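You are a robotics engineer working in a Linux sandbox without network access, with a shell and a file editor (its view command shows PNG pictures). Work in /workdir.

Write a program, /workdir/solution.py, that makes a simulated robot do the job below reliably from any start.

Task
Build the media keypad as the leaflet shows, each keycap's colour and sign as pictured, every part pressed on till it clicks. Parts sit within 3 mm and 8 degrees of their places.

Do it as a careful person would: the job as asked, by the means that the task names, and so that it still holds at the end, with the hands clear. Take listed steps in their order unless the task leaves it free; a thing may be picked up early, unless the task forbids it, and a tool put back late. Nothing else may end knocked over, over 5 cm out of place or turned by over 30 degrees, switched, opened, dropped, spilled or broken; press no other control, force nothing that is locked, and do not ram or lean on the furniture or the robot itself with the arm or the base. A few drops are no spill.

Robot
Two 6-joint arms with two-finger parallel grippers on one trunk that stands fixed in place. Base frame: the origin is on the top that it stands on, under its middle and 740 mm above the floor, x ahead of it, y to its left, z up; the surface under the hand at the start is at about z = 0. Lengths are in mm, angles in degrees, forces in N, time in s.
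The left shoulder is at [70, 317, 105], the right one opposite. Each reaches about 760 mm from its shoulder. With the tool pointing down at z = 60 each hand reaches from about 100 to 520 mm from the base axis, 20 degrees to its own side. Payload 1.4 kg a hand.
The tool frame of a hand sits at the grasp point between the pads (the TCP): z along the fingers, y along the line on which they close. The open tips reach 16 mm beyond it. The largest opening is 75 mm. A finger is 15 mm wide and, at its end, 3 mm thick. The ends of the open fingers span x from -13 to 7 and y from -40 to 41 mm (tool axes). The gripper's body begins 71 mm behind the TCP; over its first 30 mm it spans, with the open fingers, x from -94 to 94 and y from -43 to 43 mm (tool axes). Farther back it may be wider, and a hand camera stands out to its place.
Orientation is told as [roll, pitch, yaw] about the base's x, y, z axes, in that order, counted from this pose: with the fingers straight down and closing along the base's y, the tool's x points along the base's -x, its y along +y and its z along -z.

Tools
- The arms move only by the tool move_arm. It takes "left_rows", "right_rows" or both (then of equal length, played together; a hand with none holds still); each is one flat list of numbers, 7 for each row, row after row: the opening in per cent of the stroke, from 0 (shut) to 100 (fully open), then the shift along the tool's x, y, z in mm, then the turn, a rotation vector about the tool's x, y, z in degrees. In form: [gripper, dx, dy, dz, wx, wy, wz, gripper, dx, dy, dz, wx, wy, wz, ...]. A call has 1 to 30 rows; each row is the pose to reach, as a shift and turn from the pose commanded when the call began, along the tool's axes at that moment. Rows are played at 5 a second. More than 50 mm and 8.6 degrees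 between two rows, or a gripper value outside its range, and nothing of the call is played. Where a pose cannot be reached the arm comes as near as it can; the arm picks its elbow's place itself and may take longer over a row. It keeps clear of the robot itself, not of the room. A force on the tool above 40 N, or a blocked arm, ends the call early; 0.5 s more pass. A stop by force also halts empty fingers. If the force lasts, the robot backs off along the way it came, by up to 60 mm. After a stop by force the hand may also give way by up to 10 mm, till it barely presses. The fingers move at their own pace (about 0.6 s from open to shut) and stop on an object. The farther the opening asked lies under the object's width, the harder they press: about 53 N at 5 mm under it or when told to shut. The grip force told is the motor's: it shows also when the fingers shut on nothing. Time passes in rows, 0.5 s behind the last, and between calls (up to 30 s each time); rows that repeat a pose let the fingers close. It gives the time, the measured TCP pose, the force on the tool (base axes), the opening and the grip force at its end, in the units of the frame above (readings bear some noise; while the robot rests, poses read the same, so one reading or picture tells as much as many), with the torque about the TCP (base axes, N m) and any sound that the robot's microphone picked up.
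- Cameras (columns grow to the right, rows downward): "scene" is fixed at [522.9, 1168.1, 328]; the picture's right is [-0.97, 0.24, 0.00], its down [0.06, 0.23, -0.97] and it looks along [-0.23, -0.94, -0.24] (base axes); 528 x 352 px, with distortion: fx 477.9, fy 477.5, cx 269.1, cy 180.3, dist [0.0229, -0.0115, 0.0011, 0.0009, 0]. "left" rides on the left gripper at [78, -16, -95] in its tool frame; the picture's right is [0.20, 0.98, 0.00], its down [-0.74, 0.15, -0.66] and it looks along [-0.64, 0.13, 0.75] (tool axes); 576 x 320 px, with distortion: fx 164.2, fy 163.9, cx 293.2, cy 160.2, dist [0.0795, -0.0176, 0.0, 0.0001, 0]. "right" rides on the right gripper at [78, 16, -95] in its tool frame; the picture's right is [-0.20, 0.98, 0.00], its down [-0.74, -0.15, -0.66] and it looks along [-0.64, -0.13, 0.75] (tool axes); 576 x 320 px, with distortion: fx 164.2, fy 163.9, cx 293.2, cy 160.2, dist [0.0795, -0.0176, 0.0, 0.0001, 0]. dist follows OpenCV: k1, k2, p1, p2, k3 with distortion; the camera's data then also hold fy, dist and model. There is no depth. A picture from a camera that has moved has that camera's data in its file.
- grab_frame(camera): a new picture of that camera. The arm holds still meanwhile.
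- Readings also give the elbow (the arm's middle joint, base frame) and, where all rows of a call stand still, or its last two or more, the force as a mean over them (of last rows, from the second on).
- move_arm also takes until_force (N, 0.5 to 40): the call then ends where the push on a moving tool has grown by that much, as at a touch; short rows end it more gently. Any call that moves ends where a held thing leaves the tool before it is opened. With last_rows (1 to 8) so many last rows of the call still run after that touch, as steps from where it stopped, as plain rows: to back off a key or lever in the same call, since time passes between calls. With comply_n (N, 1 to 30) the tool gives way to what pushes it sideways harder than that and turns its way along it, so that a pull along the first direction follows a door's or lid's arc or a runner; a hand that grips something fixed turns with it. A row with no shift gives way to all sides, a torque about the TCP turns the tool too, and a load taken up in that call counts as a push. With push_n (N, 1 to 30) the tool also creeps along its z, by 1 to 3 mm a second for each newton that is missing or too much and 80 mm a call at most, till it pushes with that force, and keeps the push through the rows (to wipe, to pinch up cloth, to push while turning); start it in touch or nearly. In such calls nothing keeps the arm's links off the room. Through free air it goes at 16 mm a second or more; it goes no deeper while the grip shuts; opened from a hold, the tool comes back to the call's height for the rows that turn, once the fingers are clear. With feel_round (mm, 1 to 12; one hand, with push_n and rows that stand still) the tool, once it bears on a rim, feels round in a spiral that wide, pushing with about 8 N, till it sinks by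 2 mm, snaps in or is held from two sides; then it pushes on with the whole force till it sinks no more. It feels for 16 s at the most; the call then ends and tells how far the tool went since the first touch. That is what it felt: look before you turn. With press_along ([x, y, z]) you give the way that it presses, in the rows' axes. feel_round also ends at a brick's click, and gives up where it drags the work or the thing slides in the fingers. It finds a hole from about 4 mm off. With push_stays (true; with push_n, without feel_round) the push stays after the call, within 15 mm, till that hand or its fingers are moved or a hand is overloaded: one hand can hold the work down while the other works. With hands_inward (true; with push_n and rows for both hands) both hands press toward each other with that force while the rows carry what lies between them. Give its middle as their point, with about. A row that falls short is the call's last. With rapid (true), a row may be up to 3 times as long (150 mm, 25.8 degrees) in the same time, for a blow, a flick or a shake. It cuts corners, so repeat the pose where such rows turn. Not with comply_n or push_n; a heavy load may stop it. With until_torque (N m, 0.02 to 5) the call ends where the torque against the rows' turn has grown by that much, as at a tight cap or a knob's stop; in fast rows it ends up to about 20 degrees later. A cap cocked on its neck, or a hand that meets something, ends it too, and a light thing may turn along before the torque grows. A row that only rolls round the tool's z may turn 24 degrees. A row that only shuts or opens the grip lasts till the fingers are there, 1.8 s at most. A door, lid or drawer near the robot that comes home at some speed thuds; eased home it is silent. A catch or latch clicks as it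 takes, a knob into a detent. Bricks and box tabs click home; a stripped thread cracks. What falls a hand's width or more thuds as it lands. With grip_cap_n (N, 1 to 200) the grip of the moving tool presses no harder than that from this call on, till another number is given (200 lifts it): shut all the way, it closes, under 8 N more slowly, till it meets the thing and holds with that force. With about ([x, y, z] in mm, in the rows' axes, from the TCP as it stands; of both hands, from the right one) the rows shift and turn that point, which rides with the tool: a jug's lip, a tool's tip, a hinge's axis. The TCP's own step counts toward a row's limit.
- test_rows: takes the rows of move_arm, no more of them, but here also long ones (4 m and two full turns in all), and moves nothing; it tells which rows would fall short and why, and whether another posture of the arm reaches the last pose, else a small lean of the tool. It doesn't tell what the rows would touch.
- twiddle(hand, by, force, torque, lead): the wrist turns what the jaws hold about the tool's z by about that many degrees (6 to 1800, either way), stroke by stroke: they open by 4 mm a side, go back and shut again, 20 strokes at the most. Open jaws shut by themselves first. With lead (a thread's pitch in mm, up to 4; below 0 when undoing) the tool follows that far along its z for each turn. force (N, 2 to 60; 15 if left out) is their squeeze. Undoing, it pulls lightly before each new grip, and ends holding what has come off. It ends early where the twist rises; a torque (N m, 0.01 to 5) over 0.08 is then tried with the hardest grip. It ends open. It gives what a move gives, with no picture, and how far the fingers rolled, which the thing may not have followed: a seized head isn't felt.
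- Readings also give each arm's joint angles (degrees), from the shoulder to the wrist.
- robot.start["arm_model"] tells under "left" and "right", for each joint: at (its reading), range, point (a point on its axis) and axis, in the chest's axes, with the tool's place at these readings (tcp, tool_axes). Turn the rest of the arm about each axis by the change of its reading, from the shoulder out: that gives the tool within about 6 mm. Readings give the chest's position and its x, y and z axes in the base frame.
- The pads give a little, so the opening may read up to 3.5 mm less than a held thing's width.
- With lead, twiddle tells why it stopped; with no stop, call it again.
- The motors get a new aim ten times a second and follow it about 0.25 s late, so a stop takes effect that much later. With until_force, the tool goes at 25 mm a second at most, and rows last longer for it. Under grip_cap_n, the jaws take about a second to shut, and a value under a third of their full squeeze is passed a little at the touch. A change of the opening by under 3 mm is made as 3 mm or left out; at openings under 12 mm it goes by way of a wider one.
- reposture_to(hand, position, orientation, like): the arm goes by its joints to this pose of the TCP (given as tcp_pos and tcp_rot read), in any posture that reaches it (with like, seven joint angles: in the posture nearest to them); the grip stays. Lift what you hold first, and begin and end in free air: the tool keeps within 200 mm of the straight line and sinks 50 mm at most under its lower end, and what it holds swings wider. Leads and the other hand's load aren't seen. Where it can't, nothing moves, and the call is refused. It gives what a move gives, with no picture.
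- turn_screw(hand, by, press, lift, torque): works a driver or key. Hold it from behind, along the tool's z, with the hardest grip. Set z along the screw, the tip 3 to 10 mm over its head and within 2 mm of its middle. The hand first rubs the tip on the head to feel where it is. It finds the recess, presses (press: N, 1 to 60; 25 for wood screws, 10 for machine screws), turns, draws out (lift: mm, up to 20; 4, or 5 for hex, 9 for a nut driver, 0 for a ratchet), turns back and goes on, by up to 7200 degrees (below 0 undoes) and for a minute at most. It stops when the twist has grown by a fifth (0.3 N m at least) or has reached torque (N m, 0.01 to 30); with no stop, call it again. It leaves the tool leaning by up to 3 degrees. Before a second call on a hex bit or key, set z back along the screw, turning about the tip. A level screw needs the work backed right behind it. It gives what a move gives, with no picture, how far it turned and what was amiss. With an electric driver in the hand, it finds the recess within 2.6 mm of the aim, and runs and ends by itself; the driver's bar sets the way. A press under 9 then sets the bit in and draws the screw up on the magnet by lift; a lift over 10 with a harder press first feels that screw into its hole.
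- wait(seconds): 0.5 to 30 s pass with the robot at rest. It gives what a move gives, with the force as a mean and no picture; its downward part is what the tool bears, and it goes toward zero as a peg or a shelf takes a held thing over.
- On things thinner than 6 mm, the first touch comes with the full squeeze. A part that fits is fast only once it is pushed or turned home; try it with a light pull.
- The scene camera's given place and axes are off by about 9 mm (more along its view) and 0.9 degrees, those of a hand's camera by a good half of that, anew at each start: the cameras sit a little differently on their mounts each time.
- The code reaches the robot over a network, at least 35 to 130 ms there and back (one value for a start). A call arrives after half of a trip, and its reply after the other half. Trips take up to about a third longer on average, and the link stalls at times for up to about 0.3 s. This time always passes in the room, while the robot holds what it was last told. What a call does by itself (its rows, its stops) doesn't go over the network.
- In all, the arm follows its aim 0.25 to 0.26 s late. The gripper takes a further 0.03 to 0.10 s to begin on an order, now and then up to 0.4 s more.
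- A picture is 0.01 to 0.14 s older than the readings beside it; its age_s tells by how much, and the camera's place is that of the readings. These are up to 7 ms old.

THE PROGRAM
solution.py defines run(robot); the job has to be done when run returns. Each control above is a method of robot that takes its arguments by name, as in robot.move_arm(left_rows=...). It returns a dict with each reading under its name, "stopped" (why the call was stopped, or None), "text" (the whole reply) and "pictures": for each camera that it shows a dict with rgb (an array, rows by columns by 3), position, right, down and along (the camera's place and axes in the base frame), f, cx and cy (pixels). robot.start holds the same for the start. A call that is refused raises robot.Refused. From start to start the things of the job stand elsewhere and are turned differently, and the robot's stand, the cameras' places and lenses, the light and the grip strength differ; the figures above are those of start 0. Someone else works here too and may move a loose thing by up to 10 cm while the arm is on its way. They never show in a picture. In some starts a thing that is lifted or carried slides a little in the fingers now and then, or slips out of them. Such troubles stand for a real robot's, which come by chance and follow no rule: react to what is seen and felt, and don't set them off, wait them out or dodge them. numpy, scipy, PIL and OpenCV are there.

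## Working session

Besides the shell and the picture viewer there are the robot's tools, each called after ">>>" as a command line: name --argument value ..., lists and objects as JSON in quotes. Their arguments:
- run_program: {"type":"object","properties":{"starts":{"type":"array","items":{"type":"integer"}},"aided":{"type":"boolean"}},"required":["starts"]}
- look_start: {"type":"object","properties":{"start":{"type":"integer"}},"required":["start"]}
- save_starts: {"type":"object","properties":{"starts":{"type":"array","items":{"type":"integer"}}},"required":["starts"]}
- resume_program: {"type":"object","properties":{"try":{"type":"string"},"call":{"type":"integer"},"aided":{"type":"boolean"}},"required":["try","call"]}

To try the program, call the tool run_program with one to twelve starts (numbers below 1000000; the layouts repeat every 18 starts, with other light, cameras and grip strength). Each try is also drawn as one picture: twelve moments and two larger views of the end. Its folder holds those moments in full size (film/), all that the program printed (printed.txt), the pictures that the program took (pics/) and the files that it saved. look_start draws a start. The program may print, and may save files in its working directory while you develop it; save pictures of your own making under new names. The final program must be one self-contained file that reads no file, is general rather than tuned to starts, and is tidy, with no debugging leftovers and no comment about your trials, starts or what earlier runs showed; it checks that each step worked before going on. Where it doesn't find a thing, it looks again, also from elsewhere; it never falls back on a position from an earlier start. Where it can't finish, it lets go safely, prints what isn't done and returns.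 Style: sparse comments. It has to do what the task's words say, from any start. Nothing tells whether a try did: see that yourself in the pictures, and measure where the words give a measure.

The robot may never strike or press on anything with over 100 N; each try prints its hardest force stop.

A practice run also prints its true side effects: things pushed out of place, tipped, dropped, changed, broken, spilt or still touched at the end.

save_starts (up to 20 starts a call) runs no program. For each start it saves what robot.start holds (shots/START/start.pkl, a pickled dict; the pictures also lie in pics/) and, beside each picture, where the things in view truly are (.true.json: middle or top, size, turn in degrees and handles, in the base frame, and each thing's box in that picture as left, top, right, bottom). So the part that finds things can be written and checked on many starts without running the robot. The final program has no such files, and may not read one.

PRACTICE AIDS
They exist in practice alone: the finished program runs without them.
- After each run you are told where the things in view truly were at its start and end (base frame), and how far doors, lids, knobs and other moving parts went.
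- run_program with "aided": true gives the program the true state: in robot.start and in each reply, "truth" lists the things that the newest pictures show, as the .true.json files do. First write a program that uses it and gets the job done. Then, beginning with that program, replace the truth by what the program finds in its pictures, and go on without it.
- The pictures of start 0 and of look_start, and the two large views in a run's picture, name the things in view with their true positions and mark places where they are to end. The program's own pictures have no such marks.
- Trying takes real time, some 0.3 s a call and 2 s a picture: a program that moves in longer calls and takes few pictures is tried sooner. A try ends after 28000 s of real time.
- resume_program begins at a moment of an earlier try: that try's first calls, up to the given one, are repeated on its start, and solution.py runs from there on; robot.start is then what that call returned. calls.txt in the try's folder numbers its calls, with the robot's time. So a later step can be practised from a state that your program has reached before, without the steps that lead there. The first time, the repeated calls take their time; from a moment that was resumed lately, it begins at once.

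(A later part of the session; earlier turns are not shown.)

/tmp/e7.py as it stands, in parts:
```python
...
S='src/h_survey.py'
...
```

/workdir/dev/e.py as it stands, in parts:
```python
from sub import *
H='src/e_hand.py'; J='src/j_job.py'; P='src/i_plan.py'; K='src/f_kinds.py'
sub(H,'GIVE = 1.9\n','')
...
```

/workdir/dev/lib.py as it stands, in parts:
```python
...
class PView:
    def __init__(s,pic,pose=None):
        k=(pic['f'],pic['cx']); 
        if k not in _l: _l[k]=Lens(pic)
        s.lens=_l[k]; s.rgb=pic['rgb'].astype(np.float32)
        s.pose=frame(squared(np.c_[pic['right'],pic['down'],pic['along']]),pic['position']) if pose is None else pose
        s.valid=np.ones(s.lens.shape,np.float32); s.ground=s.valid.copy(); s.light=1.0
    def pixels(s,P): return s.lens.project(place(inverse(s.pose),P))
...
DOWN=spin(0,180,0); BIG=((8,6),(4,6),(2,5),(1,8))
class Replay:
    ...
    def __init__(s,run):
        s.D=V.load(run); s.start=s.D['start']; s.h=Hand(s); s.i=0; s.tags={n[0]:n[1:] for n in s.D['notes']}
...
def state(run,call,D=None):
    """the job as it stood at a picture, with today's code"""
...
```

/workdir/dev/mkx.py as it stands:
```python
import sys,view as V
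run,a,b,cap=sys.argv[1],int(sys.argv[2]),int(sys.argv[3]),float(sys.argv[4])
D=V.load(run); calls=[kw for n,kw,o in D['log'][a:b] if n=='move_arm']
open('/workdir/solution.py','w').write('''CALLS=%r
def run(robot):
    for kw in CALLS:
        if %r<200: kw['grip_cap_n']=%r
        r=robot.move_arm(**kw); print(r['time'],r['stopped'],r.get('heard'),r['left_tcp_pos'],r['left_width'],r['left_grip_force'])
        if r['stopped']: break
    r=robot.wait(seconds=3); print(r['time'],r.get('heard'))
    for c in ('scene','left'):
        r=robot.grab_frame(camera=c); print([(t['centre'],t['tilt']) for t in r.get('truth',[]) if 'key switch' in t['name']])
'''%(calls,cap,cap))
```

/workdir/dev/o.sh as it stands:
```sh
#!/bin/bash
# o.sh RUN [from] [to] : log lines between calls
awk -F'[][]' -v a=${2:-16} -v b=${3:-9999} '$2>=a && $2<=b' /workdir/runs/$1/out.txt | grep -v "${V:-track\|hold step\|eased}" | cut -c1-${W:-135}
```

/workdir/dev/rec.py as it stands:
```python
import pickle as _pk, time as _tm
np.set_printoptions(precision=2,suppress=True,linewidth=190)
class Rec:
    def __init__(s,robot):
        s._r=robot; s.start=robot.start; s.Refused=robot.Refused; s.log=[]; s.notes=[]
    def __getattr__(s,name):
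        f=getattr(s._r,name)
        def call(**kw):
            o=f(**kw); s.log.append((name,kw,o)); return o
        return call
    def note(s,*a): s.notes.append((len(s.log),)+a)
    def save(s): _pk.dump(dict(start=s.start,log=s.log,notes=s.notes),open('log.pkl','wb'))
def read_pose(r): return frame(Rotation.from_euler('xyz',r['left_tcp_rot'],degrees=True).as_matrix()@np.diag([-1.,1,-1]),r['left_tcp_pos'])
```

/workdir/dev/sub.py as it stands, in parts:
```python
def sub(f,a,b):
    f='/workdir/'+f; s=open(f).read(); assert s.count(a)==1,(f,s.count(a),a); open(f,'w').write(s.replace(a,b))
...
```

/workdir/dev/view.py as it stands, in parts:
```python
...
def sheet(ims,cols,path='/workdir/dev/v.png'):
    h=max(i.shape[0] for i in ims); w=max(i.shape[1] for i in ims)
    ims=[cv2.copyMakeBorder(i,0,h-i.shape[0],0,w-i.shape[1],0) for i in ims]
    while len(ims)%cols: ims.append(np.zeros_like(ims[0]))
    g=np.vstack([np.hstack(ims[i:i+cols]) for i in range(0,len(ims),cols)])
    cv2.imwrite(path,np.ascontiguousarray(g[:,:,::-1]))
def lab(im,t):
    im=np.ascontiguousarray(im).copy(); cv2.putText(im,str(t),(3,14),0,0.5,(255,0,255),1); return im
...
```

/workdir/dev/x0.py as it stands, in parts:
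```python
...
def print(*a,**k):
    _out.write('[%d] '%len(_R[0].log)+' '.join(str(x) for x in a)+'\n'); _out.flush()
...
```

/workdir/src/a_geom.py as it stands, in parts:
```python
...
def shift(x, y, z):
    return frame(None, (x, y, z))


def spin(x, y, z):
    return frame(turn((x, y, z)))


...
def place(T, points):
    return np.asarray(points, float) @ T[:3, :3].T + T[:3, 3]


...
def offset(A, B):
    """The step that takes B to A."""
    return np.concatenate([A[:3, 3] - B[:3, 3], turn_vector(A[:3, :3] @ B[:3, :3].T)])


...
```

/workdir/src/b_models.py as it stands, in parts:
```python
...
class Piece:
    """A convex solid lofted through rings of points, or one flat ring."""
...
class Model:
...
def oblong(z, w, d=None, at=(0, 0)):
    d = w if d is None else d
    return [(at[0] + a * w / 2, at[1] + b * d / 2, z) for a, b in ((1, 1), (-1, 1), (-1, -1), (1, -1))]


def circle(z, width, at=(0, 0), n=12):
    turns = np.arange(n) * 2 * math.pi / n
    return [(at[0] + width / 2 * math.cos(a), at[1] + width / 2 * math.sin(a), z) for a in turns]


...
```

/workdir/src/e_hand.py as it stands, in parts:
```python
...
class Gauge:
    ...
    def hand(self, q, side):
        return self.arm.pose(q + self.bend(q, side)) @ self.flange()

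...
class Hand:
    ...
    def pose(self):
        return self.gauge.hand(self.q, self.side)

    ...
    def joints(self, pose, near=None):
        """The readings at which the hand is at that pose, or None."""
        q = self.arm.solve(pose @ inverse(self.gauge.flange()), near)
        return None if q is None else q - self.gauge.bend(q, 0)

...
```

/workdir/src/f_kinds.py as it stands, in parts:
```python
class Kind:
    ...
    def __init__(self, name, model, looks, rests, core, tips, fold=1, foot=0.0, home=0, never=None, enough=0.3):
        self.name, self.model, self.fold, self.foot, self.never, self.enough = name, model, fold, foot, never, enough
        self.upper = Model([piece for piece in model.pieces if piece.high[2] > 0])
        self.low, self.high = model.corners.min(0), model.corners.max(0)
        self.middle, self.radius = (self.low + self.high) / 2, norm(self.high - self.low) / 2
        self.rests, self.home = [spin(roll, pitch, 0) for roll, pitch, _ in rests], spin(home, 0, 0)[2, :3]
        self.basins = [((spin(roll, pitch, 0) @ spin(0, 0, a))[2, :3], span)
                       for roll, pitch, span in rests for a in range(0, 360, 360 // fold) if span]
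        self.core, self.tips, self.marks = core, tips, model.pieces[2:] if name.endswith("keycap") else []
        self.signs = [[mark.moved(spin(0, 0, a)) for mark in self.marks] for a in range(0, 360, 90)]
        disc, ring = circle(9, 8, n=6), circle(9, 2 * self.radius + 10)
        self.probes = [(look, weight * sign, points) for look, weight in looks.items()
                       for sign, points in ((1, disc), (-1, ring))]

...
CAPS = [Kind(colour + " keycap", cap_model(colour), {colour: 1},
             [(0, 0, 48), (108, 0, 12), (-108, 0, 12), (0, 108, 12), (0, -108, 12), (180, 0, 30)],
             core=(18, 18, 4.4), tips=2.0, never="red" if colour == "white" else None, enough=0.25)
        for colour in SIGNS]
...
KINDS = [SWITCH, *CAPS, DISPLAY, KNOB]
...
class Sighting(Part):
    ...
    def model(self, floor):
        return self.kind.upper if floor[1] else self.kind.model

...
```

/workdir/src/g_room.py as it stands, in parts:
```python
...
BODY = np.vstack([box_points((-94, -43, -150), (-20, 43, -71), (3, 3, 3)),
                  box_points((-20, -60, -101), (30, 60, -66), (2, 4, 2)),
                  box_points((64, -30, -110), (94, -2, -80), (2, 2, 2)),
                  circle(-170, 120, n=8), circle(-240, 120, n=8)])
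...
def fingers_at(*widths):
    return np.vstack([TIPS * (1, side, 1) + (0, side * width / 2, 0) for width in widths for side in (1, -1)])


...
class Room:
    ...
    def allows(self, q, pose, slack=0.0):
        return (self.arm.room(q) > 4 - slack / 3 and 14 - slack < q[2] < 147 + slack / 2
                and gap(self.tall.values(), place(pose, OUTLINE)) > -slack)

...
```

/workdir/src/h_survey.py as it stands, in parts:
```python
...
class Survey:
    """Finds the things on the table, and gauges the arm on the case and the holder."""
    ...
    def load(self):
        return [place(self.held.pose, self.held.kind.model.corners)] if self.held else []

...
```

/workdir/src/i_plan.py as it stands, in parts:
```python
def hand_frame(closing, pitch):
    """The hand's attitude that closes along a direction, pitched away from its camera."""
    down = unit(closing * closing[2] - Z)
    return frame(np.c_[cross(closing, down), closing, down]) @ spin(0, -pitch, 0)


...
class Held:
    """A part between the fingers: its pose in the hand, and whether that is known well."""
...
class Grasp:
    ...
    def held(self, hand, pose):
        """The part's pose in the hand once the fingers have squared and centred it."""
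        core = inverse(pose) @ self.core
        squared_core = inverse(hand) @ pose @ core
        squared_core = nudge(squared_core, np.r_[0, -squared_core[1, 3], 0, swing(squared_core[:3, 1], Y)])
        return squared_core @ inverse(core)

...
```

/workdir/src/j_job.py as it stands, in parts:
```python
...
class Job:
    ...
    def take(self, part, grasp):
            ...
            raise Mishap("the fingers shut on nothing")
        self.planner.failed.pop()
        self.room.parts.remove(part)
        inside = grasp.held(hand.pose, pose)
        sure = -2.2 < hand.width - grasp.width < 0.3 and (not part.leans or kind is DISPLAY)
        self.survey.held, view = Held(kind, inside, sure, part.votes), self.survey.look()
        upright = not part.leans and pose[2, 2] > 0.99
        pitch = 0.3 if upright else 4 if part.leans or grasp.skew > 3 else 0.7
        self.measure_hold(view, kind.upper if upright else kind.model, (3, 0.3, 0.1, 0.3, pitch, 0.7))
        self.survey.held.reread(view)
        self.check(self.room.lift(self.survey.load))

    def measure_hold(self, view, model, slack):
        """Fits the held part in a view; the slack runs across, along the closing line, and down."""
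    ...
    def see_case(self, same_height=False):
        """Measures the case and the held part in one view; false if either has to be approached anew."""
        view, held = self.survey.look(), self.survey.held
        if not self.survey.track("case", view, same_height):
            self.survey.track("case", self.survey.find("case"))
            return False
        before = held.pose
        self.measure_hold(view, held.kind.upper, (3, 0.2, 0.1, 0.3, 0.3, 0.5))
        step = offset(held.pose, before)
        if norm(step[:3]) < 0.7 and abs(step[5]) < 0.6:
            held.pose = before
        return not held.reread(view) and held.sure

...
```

```bash
cd /workdir; V="xxx" W=140 dev/o.sh 042_start269 232 262; echo; awk '/== white/,/== display/' runs/042_start277/out.txt | grep -v "track\|eased\|TUG" | cut -c1-120 | head -64
```

```text
[232]   examine [620.0 449.4 8.3] y-20 t0 m0.73 fl(0, False) lean0 moved 3.0 
[232]   grasp c8.3 p40 sk0 o25 cov24 drop 2.2 r576
[238]   feel 1.8 F7
[241]   grip err [-0.1 0.2 -0.3] dz 0.3
[243]    hold step [2.1 0.1 -1.9] [0.1 -0.2 0.0] at [7.6 -0.1 11.6] w 14.5 sure True
[244]   put down at [337 460] tilt hand 40 part 0
[249]    !! stopped in row 1 (left hand): the held thing left the tool; the commanded pose is now the measured one None F [-0.4 -1.2 1.8] w 
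[249] switch 4: the arm did not get there; trying again
[250]   put down at [337 460] tilt hand 39 part 0
[253]   feel 11.3 F10
[253] switch 4: something lies in the way; trying again
[254]   put down at [305 506] tilt hand 39 part 0
[258]   feel 13.4 F8

[541] == white keycap t 990 cpu 255
[546]   examine None 
[549]   examine [184.0 131.8 8.8] y-144 t0 m0.34 fl(4.0, False) lean0 moved 74.9 
[553]   examine [181.3 131.7 8.7] y-144 t0 m0.39 fl(4.0, False) lean0 moved 2.7 
[554]   grasp c0.6 p-7 sk0 o27 cov22 drop 0.5 r207
[558]   feel -0.5 F6
[560]   grip err [-0.1 0.5 -0.3] dz 0.3
[562]    hold step [-2.0 -0.5 -0.2] [-0.0 0.2 -0.4] at [-1.2 -0.5 18.2] w 17.3 sure True
[565]    hold step [-3.1 0.9 -0.3] [0.5 0.0 -0.3] at [-4.3 0.4 17.9] w 17.3 sure True
[571]   touch off True [0.6 -0.1 -0.7]
[573]    hold step [-0.4 1.3 -0.1] [0.6 0.2 -0.1] at [-4.2 1.6 17.1] w 17.3 sure True
[574]      settled part [-1.9 -0.6 12.4] t1 F1
[575]      sink part [1.3 0.3 2.4] t3 F6
[576]      wiggled part [1.0 0.1 2.5] t4 F7
[577]      push 20 part [0.3 -0.3 0.8] t3 F16
[578]      push 30 part [2.2 0.4 -2.2] t4 F25
[582]   offer 3.1 
[586]    hold step [0.5 1.1 0.0] [0.4 0.2 0.0] at [-3.7 2.7 17.2] w 17.3 sure True
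[587]      settled part [-2.0 -1.3 11.1] t1 F-0
[588]      sink part [0.6 -0.4 1.6] t2 F4
[589]      wiggled part [1.2 -0.9 1.6] t3 F6
[590]      push 20 part [0.7 -1.1 -0.4] t3 F16
[591]      push 30 part [2.7 -1.1 -2.6] t3 F26
[595]   offer 2.0 
[599]    hold step [-0.2 0.5 -0.0] [0.4 0.4 -0.6] at [-3.9 3.2 17.1] w 17.3 sure True
[605]      settled part [-1.7 -1.3 11.3] t0 F0
[606]      sink part [1.3 -0.5 1.8] t2 F3
[607]      wiggled part [2.0 -0.6 1.5] t3 F5
[608]      push 20 part [1.2 -1.0 -0.2] t3 F16
[609]      push 30 part [3.1 -0.6 -2.6] t3 F26
[613]   offer 1.9 
[617]    hold step [-0.0 0.3 -0.0] [0.1 0.3 0.3] at [-3.8 3.0 17.1] w 17.3 sure True
[620]      settled part [-2.5 -0.5 10.5] t1 F0
[621]      sink part [0.7 0.6 2.1] t1 F2
[622]      sink part [0.6 0.6 1.9] t1 F3
[623]      wiggled part [1.1 -0.3 1.6] t3 F7
[624]      push 20 part [0.6 -0.5 -0.2] t3 F16
[625]      push 30 part [2.8 -0.4 -2.5] t3 F26
[628]   offer 2.2 
[632]    hold step [0.0 0.3 -0.0] [0.1 0.3 0.3] at [-3.7 3.0 17.2] w 17.3 sure True
[635]      settled part [-1.9 -2.0 11.0] t1 F0
[636]      sink part [0.5 -1.5 1.9] t2 F3
[637]      sink part [0.6 -1.3 1.8] t2 F4
[638]      wiggled part [0.7 -1.6 1.3] t3 F7
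[639]      push 20 part [0.1 -2.0 -0.4] t3 F16
[640]      push 30 part [2.2 -1.6 -2.7] t4 F26
[643]   offer 1.9 
[647]    hold step [0.0 0.4 0.0] [0.2 0.3 -0.5] at [-3.7 3.1 17.2] w 17.3 sure True
[649]      settled part [-1.7 0.8 10.4] t1 F-0
[650]      sink part [0.5 1.4 1.9] t2 F3
[651]      wiggled part [1.0 0.6 1.5] t3 F6
[652]      push 20 part [0.5 -0.2 -0.2] t3 F16
[653]      push 30 part [2.5 0.5 -2.6] t4 F26
[657]   offer 2.1 
[661]    hold step [-0.2 0.4 -0.0] [0.3 0.4 -0.3] at [-3.9 3.1 17.1] w 17.3 sure True
[663]      settled part [-0.9 -1.2 11.5] t0 F1
[664]      sink part [2.1 -0.3 1.7] t2 F4
[665]      wiggled part [2.3 -0.8 1.4] t4 F7
[666]      push 20 part [2.0 -1.0 -0.3] t4 F16
[667]      push 30 part [4.0 -0.9 -2.6] t4 F26
[670]   offer 1.8 
[674]    hold step [0.1 0.2 0.0] [0.1 0.3 -0.0] at [-3.7 2.9 17.2] w 17.3 sure True
[676]      settled part [-3.4 -0.7 11.7] t1 F-1
[677]      sink part [-1.1 -0.0 1.9] t1 F3
```

```bash
cd /workdir; W=140 dev/o.sh 042_start270 150 215;  awk '/== white/,/== display/' runs/042_start277/out.txt | grep -v "track\|TUG" | cut -c1-120 | tail -22
```

```text
[155]   examine [316.7 512.7 8.1] y41 t0 m0.74 fl(0, False) lean0 moved 13.6 
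[159]   examine [316.3 512.7 8.1] y40 t0 m0.76 fl(0, False) lean0 moved 0.5 
[159]   grasp c0.4 p0 sk0 o25 cov28 drop 5.6 r333
[163]   feel 0.4 F5
[165]   grip err [1.2 0.3 -0.4] dz 0.4
[168]    !! stopped in row 4 (left hand): the held thing left the tool; the commanded pose is now the measured one None F [-0.4 -0.6 -1.0] w
[168] switch 3: it slipped out; trying again
[171]   examine [301.3 530.3 7.7] y-134 t113 m0.71 fl(0, False) lean0 moved 24.3 
[175]   examine [301.6 528.9 7.6] y-138 t112 m0.76 fl(0, False) lean0 moved 1.4 
[175]   grasp c11.0 p-34 sk0 o25 cov30 drop 3.0 r333
[179]   feel 1.5 F4
[181]   grip err [0.8 -0.6 0.6] dz -0.0
[184]   put down at [305 504] tilt hand 7 part 72
[187]   feel 0.2 F7
[194]   examine [304.4 506.8 8.1] y-173 t78 m0.80 fl(0, False) lean0 moved 1.4 
[194]   grasp c7.9 p-21 sk0 o25 cov27 drop 4.4 r321
[198]   feel 0.8 F4
[200]   grip err [-0.0 -0.2 -0.7] dz 0.6
[203]   put down at [305 505] tilt hand 39 part 17
[206]   feel 0.4 F5
[212]   examine [305.9 505.1 8.1] y11 t0 m0.65 fl(0, False) lean0 moved 1.4 
[212]   grasp c0.4 p0 sk0 o25 cov28 drop 5.6 r321
[215]   feel 0.2 F5
[824]      eased part [-0.7 -0.1 2.6] t3 F2
[824]   offer 2.7 
[826]   put down at [290 493] tilt hand 7 part 2
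[830]   feel -1.4 F4
[836]   examine [291.0 484.2 4.8] y-110 t0 m0.95 fl(0, False) lean0 moved 8.4 
[840]   examine [290.5 484.5 4.8] y-108 t0 m0.93 fl(0, False) lean0 moved 0.7 
[840]   grasp c0.8 p-7 sk0 o27 cov24 drop 0.5 r297
[844]   feel -1.5 F5
[846]   grip err [0.7 0.0 -0.1] dz 0.2
[848]    hold step [-3.6 0.3 -0.3] [0.2 0.4 -1.8] at [-2.3 0.4 18.9] w 17.3 sure True
[851]    hold step [-0.0 0.1 -0.0] [0.1 0.2 -0.3] at [-2.3 0.6 18.9] w 17.3 sure True
[858]   touch off True [1.9 -0.3 -2.6]
[860]    hold step [-0.3 0.2 -0.0] [0.4 0.2 -1.5] at [-0.7 0.3 16.3] w 17.3 sure True
[861]      settled part [-2.0 -0.8 11.8] t1 F0
[862]      sink part [0.8 -0.4 2.0] t3 F5
[863]      wiggled part [-0.2 -0.5 -0.3] t4 F6
[864]    !! None snap F [1.6 -1.0 14.7] w 17.0
[864]      push 20 part [-1.6 -0.8 -3.7] t3 F15
[867]      eased part [-0.0 -0.3 -1.4] t4 F2
[867]   offer 0.0 snap
[867]      eased part [-0.0 -0.3 -1.4] t4 F2
[869] == display t 1510 cpu 309
```

```bash
cd /workdir/dev; awk '/== white/,/== display/' ../runs/042_start277/out.txt | grep "hold step\|touch off\|examine\|grasp\|track" | cut -c1-120 | sed -n '24,52p'; sed -n 110,140p lib.py; cat > t88.py <<'E'
from lib import *
run='042_start277'; D=V.load(run); ims=[]
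for c in map(int,sys.argv[1:]):
    J,v=state(run,c,D); S=J.survey; h=S.held
    old=h.pose.copy()
    if h is None: continue
    im=np.ascontiguousarray(v.rgb.clip(0,255).astype(np.uint8))
    uv=v.pixels(place(v.hand@h.pose,h.kind.model.pieces[0].points)); m=uv.mean(0).astype(int); k=5
    crop=cv2.resize(im[m[1]-28:m[1]+28,m[0]-30:m[0]+30],None,fx=k,fy=k,interpolation=cv2.INTER_CUBIC)
    for p in uv: cv2.circle(crop,tuple(((p-m+(30,28)+.5)*k).astype(int)),2,(255,0,0),-1)
    ims.append(V.lab(crop[::-1,::-1],'%d %s'%(c,old[:3,3].round(1))))
V.sheet(ims,4)
E
sed -i '1a import sys' t88.py; python t88.py 562 565 573 586 599 848 851 860
```

```text
[674]    hold step [0.1 0.2 0.0] [0.1 0.3 -0.0] at [-3.7 2.9 17.2] w 17.3 sure True
[695]   examine [285.9 484.9 4.6] y-138 t0 m0.93 fl(0, False) lean0 moved 8.4 
[699]   examine [285.0 485.4 4.7] y-138 t0 m0.92 fl(0, False) lean0 moved 1.0 
[699]   grasp c0.7 p-7 sk0 o27 cov22 drop 0.5 r294
[708]    hold step [-1.6 -0.6 -0.2] [-0.2 0.1 0.3] at [-1.6 -0.5 17.4] w 17.3 sure True
[711]    track case [-1.3 0.8 0.8 -0.1] c 0.06
[711]    hold step [-3.4 0.9 -0.5] [0.5 0.1 -0.3] at [-5.0 0.4 16.9] w 17.3 sure True
[716]   touch off True [1.0 -0.2 -1.3]
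[718]    track case [0.2 0.5 -0.0 0.4] c 0.11
[718]    hold step [-0.2 1.1 -0.0] [0.5 0.2 -0.1] at [-4.2 1.3 15.6] w 17.3 sure True
[732]    track case [0.4 -0.3 -0.0 0.1] c 0.09
[732]    hold step [0.1 1.4 -0.0] [0.6 0.2 -0.4] at [-4.1 2.7 15.6] w 17.3 sure True
[746]    track case [0.2 0.5 -0.0 -0.2] c 0.09
[746]    hold step [0.1 0.5 0.0] [0.5 0.2 -1.1] at [-4.0 3.3 15.6] w 17.3 sure True
[762]    track case [-0.2 -0.5 -0.0 0.2] c 0.09
[762]    hold step [0.1 0.5 0.0] [0.3 0.2 -0.5] at [-3.8 3.8 15.7] w 17.3 sure True
[776]    track case [-0.3 -0.5 -0.0 -0.2] c 0.10
[776]    hold step [0.1 0.7 -0.0] [0.4 0.2 -0.6] at [-3.9 3.9 15.6] w 17.3 sure True
[789]    track case [0.1 0.0 -0.0 0.1] c 0.09
[789]    hold step [0.1 0.6 0.0] [0.3 0.3 -0.5] at [-3.8 4.5 15.6] w 17.3 sure True
[802]    track case [-0.1 0.4 -0.0 0.1] c 0.10
[802]    hold step [0.1 0.4 0.0] [0.2 0.2 -0.1] at [-3.8 4.3 15.6] w 17.3 sure True
[815]    track case [0.0 -0.0 -0.0 -0.1] c 0.08
[815]    hold step [0.2 0.4 0.1] [0.2 0.2 -0.3] at [-3.7 4.3 15.7] w 17.3 sure True
[836]   examine [291.0 484.2 4.8] y-110 t0 m0.95 fl(0, False) lean0 moved 8.4 
[840]   examine [290.5 484.5 4.8] y-108 t0 m0.93 fl(0, False) lean0 moved 0.7 
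[840]   grasp c0.8 p-7 sk0 o27 cov24 drop 0.5 r297
[848]    hold step [-3.6 0.3 -0.3] [0.2 0.4 -1.8] at [-2.3 0.4 18.9] w 17.3 sure True
[851]    track case [-0.4 0.4 -0.0 -0.2] c 0.07
                if Fake.i>=upto: raise Halt
                Fake.i+=1; assert D['log'][Fake.i-1][0]==name,(Fake.i,name); return D['log'][Fake.i-1][2]
            return call
    try: ns['run'](Fake())
    except Halt: pass
    os.chdir(cwd); return ns,ns['_R'][0].job
def state(run,call,D=None):
    """the job as it stood at a picture, with today's code"""
    R=Replay.__new__(Replay); R.D=D or V.load(run); R.start=R.D['start']; J=Job(R); S=J.survey
    st=[n[2] for n in R.D['notes'] if n[1]=='state' and n[0]==call][0]; h=S.hand
    h.gauge.state,h.gauge.spread,h.gauge.marks=st['gauge']; h.mount=st['mount']; h.q,h.side,h.width=st['q'],st['side'],st['width']; h.balance=st['balance']
    S.seated=SITES[:0]+[s for s in SITES if s.name in st['seated']]; S.probes['case']=case_probes(min(len(S.seated),6)); S.green=st.get('green',S.green)
    for n,p in st['places'].items(): S.set(n,p)
    K={k.name:k for k in KINDS}
    S.room.parts=[Part(K[n],p) for n,p in st['parts']]
    if st['held']: S.held=Held(K[st['held'][0]],st['held'][1])
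    h.stay=lambda *a,**k: True
    R.i=call-1; v=S.look(); v.truth=R.D['log'][call-1][2].get('truth',[]); return J,vTraceback (most recent call last):
  File "/workdir/dev/t88.py", line 6, in <module>
    old=h.pose.copy()
        ^^^^^^
AttributeError: 'NoneType' object has no attribute 'pose'
```

View /workdir/dev/v.png

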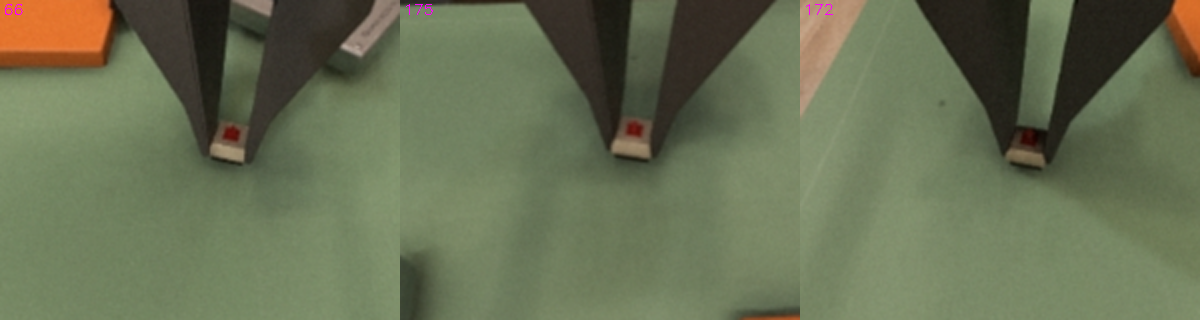

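```bash
cd /workdir/dev; cat > t88.py <<'E'
from lib import *
import sys
run='042_start277'; D=V.load(run); ims=[]
st={n[0]:n[2] for n in D['notes'] if n[1]=='state'}
for c in map(int,sys.argv[1:]):
    J,v=state(run,c,D); S=J.survey
    nxt=[st[k]['held'] for k in sorted(st) if k>c][0]; pose=nxt[1]; kind=CAPS[5]
    im=np.ascontiguousarray(v.rgb.clip(0,255).astype(np.uint8))
    uv=v.pixels(place(v.hand@pose,kind.model.pieces[0].points)); m=uv.mean(0).astype(int); k=5
    crop=cv2.resize(im[m[1]-28:m[1]+28,m[0]-30:m[0]+30],None,fx=k,fy=k,interpolation=cv2.INTER_CUBIC)
    for p in uv: cv2.circle(crop,tuple(((p-m+(30,28)+.5)*k).astype(int)),2,(255,0,0),-1)
    ims.append(V.lab(crop[::-1,::-1],'%d %s'%(c,pose[:3,3].round(1))))
V.sheet(ims,4)
E
python t88.py 562 565 573 599 708 711 848 851
```

```text
(no output)
```

View /workdir/dev/v.png

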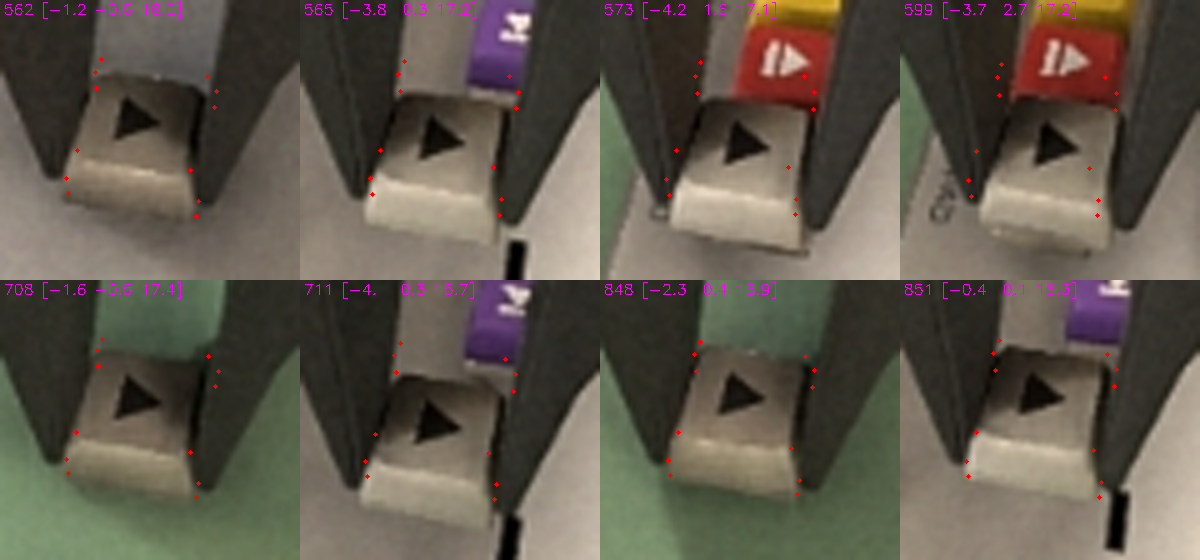

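```bash
cd /workdir/dev
cat > t89.py <<'E'
from lib import *
import sys,glob
G=Survey.__init__.__globals__
def models(kind):
    P=kind.model.pieces; rings=P[0].points.reshape(3,4,3)
    return {'now':kind.upper,'loc':Model([Piece(rings,'side',top='top')]+P[2:]),
            'sign':Model([Piece([oblong(9.8,40)],'mask'),Piece([oblong(9.9,12.5)],'top')]+P[2:])}
K={k.name:k for k in KINDS}
for run in sys.argv[2:]:
    D=V.load(run); st={n[0]:n[2] for n in D['notes'] if n[1]=='state'}; ks=sorted(st); i=0
    while i<len(ks)-1:
        h=st[ks[i+1]]['held']
        if st[ks[i]]['held'] is None and h and 'keycap' in h[0] and h[0][:2] in sys.argv[1]:
            seq=[ks[i]]+[k for k in ks[i+1:i+3] if st[k]['held']]; kind=K[h[0]]; res={}
            for c in seq:
                J,v=state(run,c,D)
                for name,m in models(kind).items():
                    J.survey.held=Held(kind,h[1].copy()); J.measure_hold(v,m,(3,0.3,0.1,0.3,0.3,0.7)); d=offset(J.survey.held.pose,h[1]); res.setdefault(name,[]).append(d[[0,1,5]])
            print(run[-3:],h[0][:3],seq[0],' | '.join(n+' '+' '.join('%4.1f/%4.1f'%tuple(x[:2]) for x in r) for n,r in res.items()),flush=True)
        i+=1
E
python t89.py wh,ye,bl 042_start277 042_start270 042_start282 042_start271 038_start257
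```

```text
277 blu 393 now  0.0/ 0.1  0.1/-0.2  0.1/-0.3 | loc  0.1/-0.3  0.1/-0.3  0.2/-0.3 | sign  0.1/-0.2  0.3/-0.3  0.2/-0.3
277 yel 490 now  0.1/ 0.1 -0.3/ 0.2 -0.3/ 0.3 | loc  0.2/-0.2  0.0/-0.1  0.1/-0.1 | sign  0.1/-0.1 -0.0/-0.1  0.1/-0.0
277 whi 562 now  0.0/-0.1 -3.1/ 1.8 -3.4/ 3.0 | loc  1.5/ 0.2  1.3/ 0.2  1.4/ 0.2 | sign  1.4/ 0.2  1.4/ 0.3  1.4/ 0.2
277 whi 708 now -2.3/-1.9 -3.3/ 1.7 -3.4/ 2.6 | loc  0.8/ 0.1  1.0/ 0.2  1.0/ 0.2 | sign  1.2/ 0.2  1.1/ 0.2  1.2/ 0.2
277 whi 848 now  0.0/ 0.1 -0.0/ 0.2 -0.2/ 0.2 | loc  0.4/-0.3  0.4/-0.2  0.3/-0.3 | sign  0.5/-0.2  0.6/-0.1  0.5/-0.2
270 blu 447 now -0.0/ 0.0  0.0/-0.1 -0.0/-0.1 | loc  0.0/-0.0  0.0/-0.1 -0.0/-0.1 | sign  0.1/ 0.0  0.1/-0.1  0.0/-0.1
270 yel 554 now  0.0/-0.1  0.3/ 0.2  0.2/ 0.3 | loc  0.3/ 0.1  0.4/ 0.1  0.3/ 0.2 | sign  0.3/ 0.0  0.4/ 0.1  0.5/ 0.1
270 whi 620 now -0.1/ 0.0  0.5/ 0.3  0.5/ 0.3 | loc  0.5/ 0.1  0.6/ 0.1  0.6/ 0.2 | sign  0.6/ 0.2  0.8/ 0.2  0.8/ 0.2
282 blu 350 now -0.0/-0.0 -0.1/ 0.0 -0.0/ 0.0 | loc -0.0/ 0.0 -0.0/ 0.1  0.0/ 0.1 | sign  0.1/ 0.0  0.1/ 0.1  0.1/ 0.0
282 yel 502 now -0.0/ 0.0 -0.3/ 0.1 -0.5/ 0.0 | loc  0.0/-0.0 -0.1/-0.0 -0.3/-0.1 | sign  0.0/-0.1 -0.0/-0.0 -0.0/-0.0
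282 whi 588 now  0.0/ 0.0 -0.7/ 0.3 -0.7/ 0.5 | loc  0.0/-0.0 -0.2/ 0.1 -0.3/ 0.2 | sign -0.1/-0.0 -0.1/ 0.1 -0.1/ 0.1
271 blu 377 now -0.0/-0.0  0.6/-0.0  0.8/-0.0 | loc -0.0/-0.1  0.6/-0.0  0.8/-0.1 | sign  0.0/-0.1  0.9/-0.0  0.9/-0.0
271 yel 480 now  0.1/-0.0  0.4/ 0.1  0.3/ 0.1 | loc  0.5/ 0.1  0.5/ 0.1  0.5/ 0.1 | sign  0.6/ 0.2  0.7/ 0.2  0.8/ 0.2
271 whi 555 now  0.1/-0.0  0.5/ 0.3  0.8/ 0.3 | loc  0.4/ 0.2  0.5/ 0.2  0.9/ 0.2 | sign  0.6/ 0.2  0.7/ 0.2  0.8/ 0.2
257 blu 412 now  0.0/ 0.1 -0.2/ 0.0  0.2/ 0.0 | loc  0.0/ 0.0 -0.3/ 0.0  0.3/-0.0 | sign -0.0/ 0.2  0.0/ 0.2  0.0/ 0.2
257 yel 511 now -0.0/ 0.2  0.8/ 0.1  0.9/ 0.1 | loc  0.9/-0.2  1.1/-0.1  1.2/-0.1 | sign  0.7/-0.0  1.2/-0.0  1.3/-0.0
257 whi 608 now -0.7/-0.1  1.5/ 0.3  1.4/ 0.4 | loc  1.1/ 0.1  1.7/ 0.2  1.6/ 0.2 | sign  1.3/ 0.2  1.8/ 0.3  1.8/ 0.3
```

```bash
cd /workdir/dev; cat > t90.py <<'E'
from lib import *
J,v=state('042_start269',359); H=J.hand; R=J.room
print('limits',H.arm.limits.tolist(),'length',H.arm.length,'wrist',H.arm.wrist,'J2',H.arm.points[1])
for yaw in (0,90,-90):
  for p in (40,50,55,60,65,70,75,80):
    best=None
    for r in range(600,800,2):
        T=shift(*H.arm.root)@spin(0,0,20)@shift(r,0,6)@spin(0,-p,0)@spin(0,0,yaw)@DOWN@shift(-2,0,-16)
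        q=H.joints(T)
        if R.allows(q,T): best=r,q.round().tolist(),'body',place(T,BODY)[:,2].min().round(),'cam',(T@H.mount)[2,3].round(),'fing',place(T,fingers_at(25))[:,2].min().round(1)
    print(yaw,p,best)
for p in (50,):
    T=hand_frame(Y,p); print(T.round(2))
E
python t90.py
```

```text
limits [[-148.0, 173.0], [-88.0, 118.0], [2.0, 175.0], [-88.0, 88.0], [2.0, 178.0], [-118.0, 118.0]] length 590.1207872972548 wrist [ -43.99   -0.04 -166.31] J2 [ 70.5 317.  105. ]
0 40 (652, [-20.0, 73.0, 20.0, 46.0, 90.0, -1.0], 'body', np.float64(20.0), 'cam', np.float64(37.0), 'fing', np.float64(1.6))
0 50 (696, [-20.0, 79.0, 14.0, 36.0, 90.0, -1.0], 'body', np.float64(-3.0), 'cam', np.float64(13.0), 'fing', np.float64(1.0))
0 55 (714, [-20.0, 77.0, 21.0, 26.0, 90.0, -1.0], 'body', np.float64(-14.0), 'cam', np.float64(0.0), 'fing', np.float64(0.7))
0 60 (732, [-20.0, 79.0, 20.0, 19.0, 90.0, -1.0], 'body', np.float64(-26.0), 'cam', np.float64(-12.0), 'fing', np.float64(0.5))
0 65 (748, [-20.0, 82.0, 19.0, 13.0, 90.0, -1.0], 'body', np.float64(-37.0), 'cam', np.float64(-24.0), 'fing', np.float64(0.3))
0 70 (762, [-20.0, 85.0, 16.0, 7.0, 90.0, -1.0], 'body', np.float64(-48.0), 'cam', np.float64(-35.0), 'fing', np.float64(0.2))
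0 75 (770, [-20.0, 83.0, 26.0, -5.0, 90.0, -1.0], 'body', np.float64(-58.0), 'cam', np.float64(-47.0), 'fing', np.float64(0.1))
0 80 (776, [-20.0, 83.0, 30.0, -15.0, 90.0, -1.0], 'body', np.float64(-68.0), 'cam', np.float64(-58.0), 'fing', np.float64(0.1))
90 40 (690, [-24.0, 76.0, 20.0, 43.0, 87.0, 85.0], 'body', np.float64(30.0), 'cam', np.float64(100.0), 'fing', np.float64(-4.4))
90 50 (726, [-24.0, 79.0, 22.0, 28.0, 87.0, 86.0], 'body', np.float64(13.0), 'cam', np.float64(88.0), 'fing', np.float64(-6.2))
90 55 (742, [-24.0, 81.0, 21.0, 22.0, 87.0, 86.0], 'body', np.float64(4.0), 'cam', np.float64(81.0), 'fing', np.float64(-7.0))
90 60 (756, [-24.0, 84.0, 19.0, 16.0, 87.0, 87.0], 'body', np.float64(-5.0), 'cam', np.float64(74.0), 'fing', np.float64(-7.6))
90 65 (766, [-24.0, 85.0, 22.0, 7.0, 87.0, 87.0], 'body', np.float64(-14.0), 'cam', np.float64(66.0), 'fing', np.float64(-8.2))
90 70 (774, [-24.0, 86.0, 23.0, -1.0, 86.0, 87.0], 'body', np.float64(-22.0), 'cam', np.float64(57.0), 'fing', np.float64(-8.6))
90 75 (778, [-24.0, 87.0, 27.0, -11.0, 86.0, 88.0], 'body', np.float64(-31.0), 'cam', np.float64(48.0), 'fing', np.float64(-12.5))
90 80 (780, [-24.0, 89.0, 28.0, -19.0, 86.0, 88.0], 'body', np.float64(-39.0), 'cam', np.float64(39.0), 'fing', np.float64(-19.0))
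-90 40 (688, [-16.0, 75.0, 22.0, 43.0, 93.0, -88.0], 'body', np.float64(30.0), 'cam', np.float64(82.0), 'fing', np.float64(-4.4))
-90 50 (726, [-16.0, 80.0, 18.0, 31.0, 93.0, -89.0], 'body', np.float64(13.0), 'cam', np.float64(66.0), 'fing', np.float64(-6.2))
-90 55 (742, [-16.0, 83.0, 17.0, 25.0, 93.0, -89.0], 'body', np.float64(4.0), 'cam', np.float64(58.0), 'fing', np.float64(-7.0))
-90 60 (754, [-16.0, 82.0, 22.0, 15.0, 94.0, -89.0], 'body', np.float64(-5.0), 'cam', np.float64(49.0), 'fing', np.float64(-7.6))
-90 65 (766, [-16.0, 86.0, 20.0, 8.0, 94.0, -90.0], 'body', np.float64(-14.0), 'cam', np.float64(40.0), 'fing', np.float64(-8.2))
-90 70 (772, [-16.0, 85.0, 26.0, -2.0, 94.0, -90.0], 'body', np.float64(-22.0), 'cam', np.float64(31.0), 'fing', np.float64(-8.6))
-90 75 (776, [-16.0, 86.0, 30.0, -11.0, 94.0, -90.0], 'body', np.float64(-31.0), 'cam', np.float64(21.0), 'fing', np.float64(-12.5))
-90 80 (778, [-16.0, 87.0, 31.0, -20.0, 94.0, -91.0], 'body', np.float64(-39.0), 'cam', np.float64(11.0), 'fing', np.float64(-19.0))
[[-0.64  0.    0.77  0.  ]
 [ 0.    1.    0.    0.  ]
 [-0.77  0.   -0.64  0.  ]
 [ 0.    0.    0.    1.  ]]
```

```bash
cd /workdir/dev; python - <<'E'
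from sub import *
sub('src/f_kinds.py','''        self.signs = [[mark''','''        # The hand's shadow lies unevenly on a held keycap, so its faces take their colours from the picture.
        shaded = self.marks and Piece(model.pieces[0].points.reshape(-1, 4, 3), "side", top="top")
        self.gripped = Model([shaded, *self.marks]) if shaded else self.upper
        self.signs = [[mark''')
sub('src/j_job.py','kind.upper if upright else kind.model','kind.gripped if upright else kind.model')
sub('src/j_job.py','held.kind.upper, (3','held.kind.gripped, (3')
E
python calls.py 042_start269 241 260 | cut -c1-210; python calls.py 042_start270 164 169 | cut -c1-210; python mkx.py 042_start270 167 169 200; sed -i "s/if 200.0<200: kw\['grip_cap_n'\]=200.0/kw['grip_cap_n']=200/" ../solution.py; grep -n cap_n ../solution.py | cut -c1-80
```

```text
241 3 [32.8 -3.3 -2.2 -0.3  0.  -0.6 -0.2] {'grip_cap_n': 25} pos [614.6, 455.9, 21.3] q [-20.4  51.3  59.7  36.   65.1 -34.7] F [0.98, 0.3, 0.38]  
242 7 [ 0.  -3.2  0.7 -1.8 -0.1 -0.3  0.4] {'grip_cap_n': 25} pos [614.5, 455.7, 21.0] q [-20.4  51.3  59.6  36.1  65.1 -34.5] F [-1.31, -0.36, 0.24]  
243 grab_frame
244 9 [  0.  -32.9   0.5 -39.1  -0.2  -0.2   0.1] {'grip_cap_n': 25} pos [612.4, 454.6, 57.6] q [-20.4  51.   51.6  45.3  65.1 -34.5] F [-0.04, 0.1, -0.72]  
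245 6 [ 0.  -0.5 -0.6 -1.7  0.5  0.8 -0.4] {'grip_cap_n': 25} pos [612.8, 455.1, 75.1] q [-20.4  51.1  47.7  48.8  65.1 -34.5] F [-2.97, -1.42, -0.8]  
246 24 [   0.   112.5  -41.8 -133.5  -21.9    1.7  -25.6] {'grip_cap_n': 25} pos [440.1, 476.6, 100.0] q [-27.    8.9 106.   28.   81.3 -12.9] F [2.0, 0.8, 0.7]  
247 13 [  0.  102.4   7.3 -37.4 -10.5  -1.5 -13.4] {'grip_cap_n': 25} pos [335.8, 462.0, 68.4] q [-30.3 -13.1 135.7  17.3  89.9  -1.6] F [1.0, -0.1, 1.7]  
248 3 [ 0.  32.2 -3.4 36.5  0.8  1.1 -0.2] {'grip_cap_n': 25} pos [341.0, 464.7, 29.4] q [-30.6  -8.2 142.5   4.2  89.2  -1.5] F [2.4, 0.3, 2.4]  
249 7 [ 0.   8.  -0.2  8.5  0.   0.   0. ] {'grip_cap_n': 25} pos [340.8, 464.4, 29.3] q [-30.5  -8.2 142.5   4.3  89.4  -1.3] F [-0.4, -1.2, 1.8] stopped in row 1 (left hand): the held thing left the tool; the
250 3 [  0.  -36.    0.1 -34.5  -0.   -1.5   0. ] {'grip_cap_n': 25} pos [342.6, 464.3, 73.1] q [-30.2 -13.3 135.9  15.2  89.5  -1.2] F [-0.6, -0.7, -1.5]  
251 6 [  0.   12.2  -2.5   3.  -20.7   3.3 -22. ] {'grip_cap_n': 25} pos [337.3, 460.6, 66.7] q [-21.6  -8.2 130.9  24.3 113.8  29.9] F [-0.9, 0.3, -1.2]  
252 3 [ 0.  34.7 -2.8 32.5  0.8  0.6  0.2] {'grip_cap_n': 25} pos [341.8, 458.3, 29.0] q [-21.   -4.2 137.2  13.3 113.8  30.1] F [0.0, 0.4, 1.4]  
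253 7 [ 0.  11.5  0.3 13.3 -0.   0.  -0. ] {'grip_cap_n': 25} pos [353.2, 465.9, 27.5] q [-21.   -3.  138.5   6.9 114.9  30.1] F [-1.91, -1.44, 9.55]  
254 4 [  0.  -48.1  -3.7 -44.8   0.7  -1.2  -0.7] {'grip_cap_n': 25} pos [343.4, 459.0, 62.5] q [-21.1  -7.2 131.3  22.4 113.6  30.2] F [-0.3, 0.0, -1.3]  
255 1 [ 0.  -3.5  0.  -4.2 -0.   0.   0. ] {'grip_cap_n': 25} pos [344.2, 459.2, 68.1] q [-21.1  -7.6 130.3  23.7 113.5  30.2] F [-0.7, -0.1, -1.5]  
256 16 [  0.  -13.2  65.4  19.6  51.6   0.7  60.7] {'grip_cap_n': 25} pos [301.1, 512.0, 66.4] q [-53.7   3.7 116.9  47.   52.5 -70.2] F [-0.8, -2.4, -0.1]  
257 3 [ 0.  26.7 -6.8 38.8  1.  -0.4  0.5] {'grip_cap_n': 25} pos [303.7, 508.8, 29.9] q [-53.4   6.7 122.7  38.2  51.6 -70.3] F [-2.8, 1.3, 7.3]  
258 7 [ 0.   5.9 -0.2  6.5 -0.   0.  -0. ] {'grip_cap_n': 25} pos [307.9, 509.4, 29.1] q [-53.8   6.8 123.7  35.9  49.6 -70.4] F [-2.29, 0.46, 8.45]  
259 3 [ 0.  -8.2 -0.  -9.   0.   0.   0. ] {'grip_cap_n': 25} pos [308.7, 509.3, 29.8] q [-53.6   6.7 123.6  36.   49.7 -70.4] F [-0.77, -0.19, 2.19]  
260 3 [17.3  1.8 -2.3 -1.7 -0.1  0.3 -0.4] {'grip_cap_n': 25} pos [308.0, 507.9, 29.5] q [-53.5   6.7 123.6  36.3  49.8 -70.4] F [0.58, 0.71, 1.31]  
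164 4 [ 32.8  -1.5   4.5 -23.4  -1.6  -0.1   0.1] {'grip_cap_n': 25} pos [313.4, 505.5, 22.5] q [-32.5  17.9 107.4  56.5  87.7 -84.3] F [-0.12, -0.16, -1.14]  
165 1 [32.8  2.1 -1.5  5.8  0.8 -1.9  0.6] {'grip_cap_n': 25} pos [313.7, 507.4, 21.4] q [-33.6  17.9 107.3  56.5  86.  -86. ] F [0.6, -1.3, 0.1]  
166 5 [ 0.  -0.5  0.6 -0.1 -0.1  0.3 -0. ] {'grip_cap_n': 25} pos [313.6, 507.2, 21.5] q [-33.6  17.9 107.2  56.6  86.  -86.3] F [-0.31, -0.13, 0.06]  
167 grab_frame
168 4 [  0.   -3.8   1.7 -53.6  -0.5  -0.    0. ] {'grip_cap_n': 25} pos [316.3, 508.3, 72.3] q [-33.6  15.4  98.5  67.7  85.9 -86.2] F [-0.4, -0.6, -1.0] stopped in row 4 (left hand): the held thing left the t
169 15 [ 74.7  -0.4   0.1  11.7  -0.9   2.1 -90.6] {'grip_cap_n': 25} pos [317.0, 504.7, 62.8] q [-39.3  25.5  88.   68.9  87.9  -2.2] F [-1.4, -1.5, -0.4]  
1:CALLS=[{'left_rows': [0.0, -1.354471455641601, 3.830362242555907, -16.21352511
4:        kw['grip_cap_n']=200
```

>>> resume_program --try "runs/042_start270" --call 167

```text
start 270: the program ran to its end; ended at 401 s after 4 calls; force stops 0; side effects: none; picture: runs/043_start270/film.png
truly, at the start (base frame, mm): keypad case middle [353.0, 346.0, 14.0], turned -33.0 degrees; key switch middle [571.0, 353.0, 8.0], turned 78.0 degrees; key switch middle [542.0, 387.0, 8.0], turned 105.0 degrees; key switch middle [605.0, 435.0, 8.0], turned -139.0 degrees; key switch middle [525.0, 589.0, 8.0], turned 51.0 degrees; key switch middle [492.0, 561.0, 8.0], turned 102.0 degrees; key switch middle [478.0, 353.0, 8.0], turned -20.0 degrees; blue keycap middle [154.0, 168.0, 9.0], turned -128.0 degrees; green keycap middle [221.0, 176.0, 9.0], turned -128.0 degrees; purple keycap middle [124.0, 130.0, 9.0],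 turned -128.0 degrees; yellow keycap middle [162.0, 100.0, 9.0], turned -128.0 degrees; red keycap middle [183.0, 206.0, 9.0], turned -128.0 degrees; white keycap middle [192.0, 138.0, 9.0], turned -128.0 degrees; display module middle [374.0, 455.0, 10.0], turned 66.0 degrees; copper knob middle [112.0, 76.0, 12.0], turned -128.0 degrees; switch holder middle [495.0, 467.0, 6.0], turned -135.0 degrees
truly, at the end (base frame, mm): keypad case middle [353.0, 346.0, 14.0], turned -33.0 degrees; key switch middle [571.0, 353.0, 8.0], turned 78.0 degrees; key switch middle [344.0, 374.0, 19.0], turned -33.0 degrees; key switch middle [605.0, 435.0, 8.0], turned -139.0 degrees; key switch middle [525.0, 589.0, 8.0], turned 51.0 degrees; key switch middle [324.0, 496.0, 8.0], turned 35.0 degrees; key switch middle [328.0, 385.0, 19.0], turned -34.0 degrees; blue keycap middle [154.0, 168.0, 9.0], turned -128.0 degrees; green keycap middle [221.0, 176.0, 9.0], turned -128.0 degrees; purple keycap middle [124.0, 130.0, 9.0], turned -128.0 degrees; yellow keycap middle [162.0, 100.0, 9.0], turned -128.0 degrees; red keycap middle [183.0, 206.0, 9.0], turned -128.0 degrees; white keycap middle [192.0, 138.0, 9.0], turned -128.0 degrees; display module middle [374.0, 455.0, 10.0], turned 66.0 degrees; copper knob middle [112.0, 76.0, 12.0], turned -128.0 degrees; switch holder middle [495.0, 467.0, 6.0], turned -135.0 degrees
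397.6 stopped in row 4 (left hand): the held thing left the tool; the commanded pose is now the measured one None [316.1, 508.4, 71.9] 0.0 39.2
401.1 None
[]
[]
```

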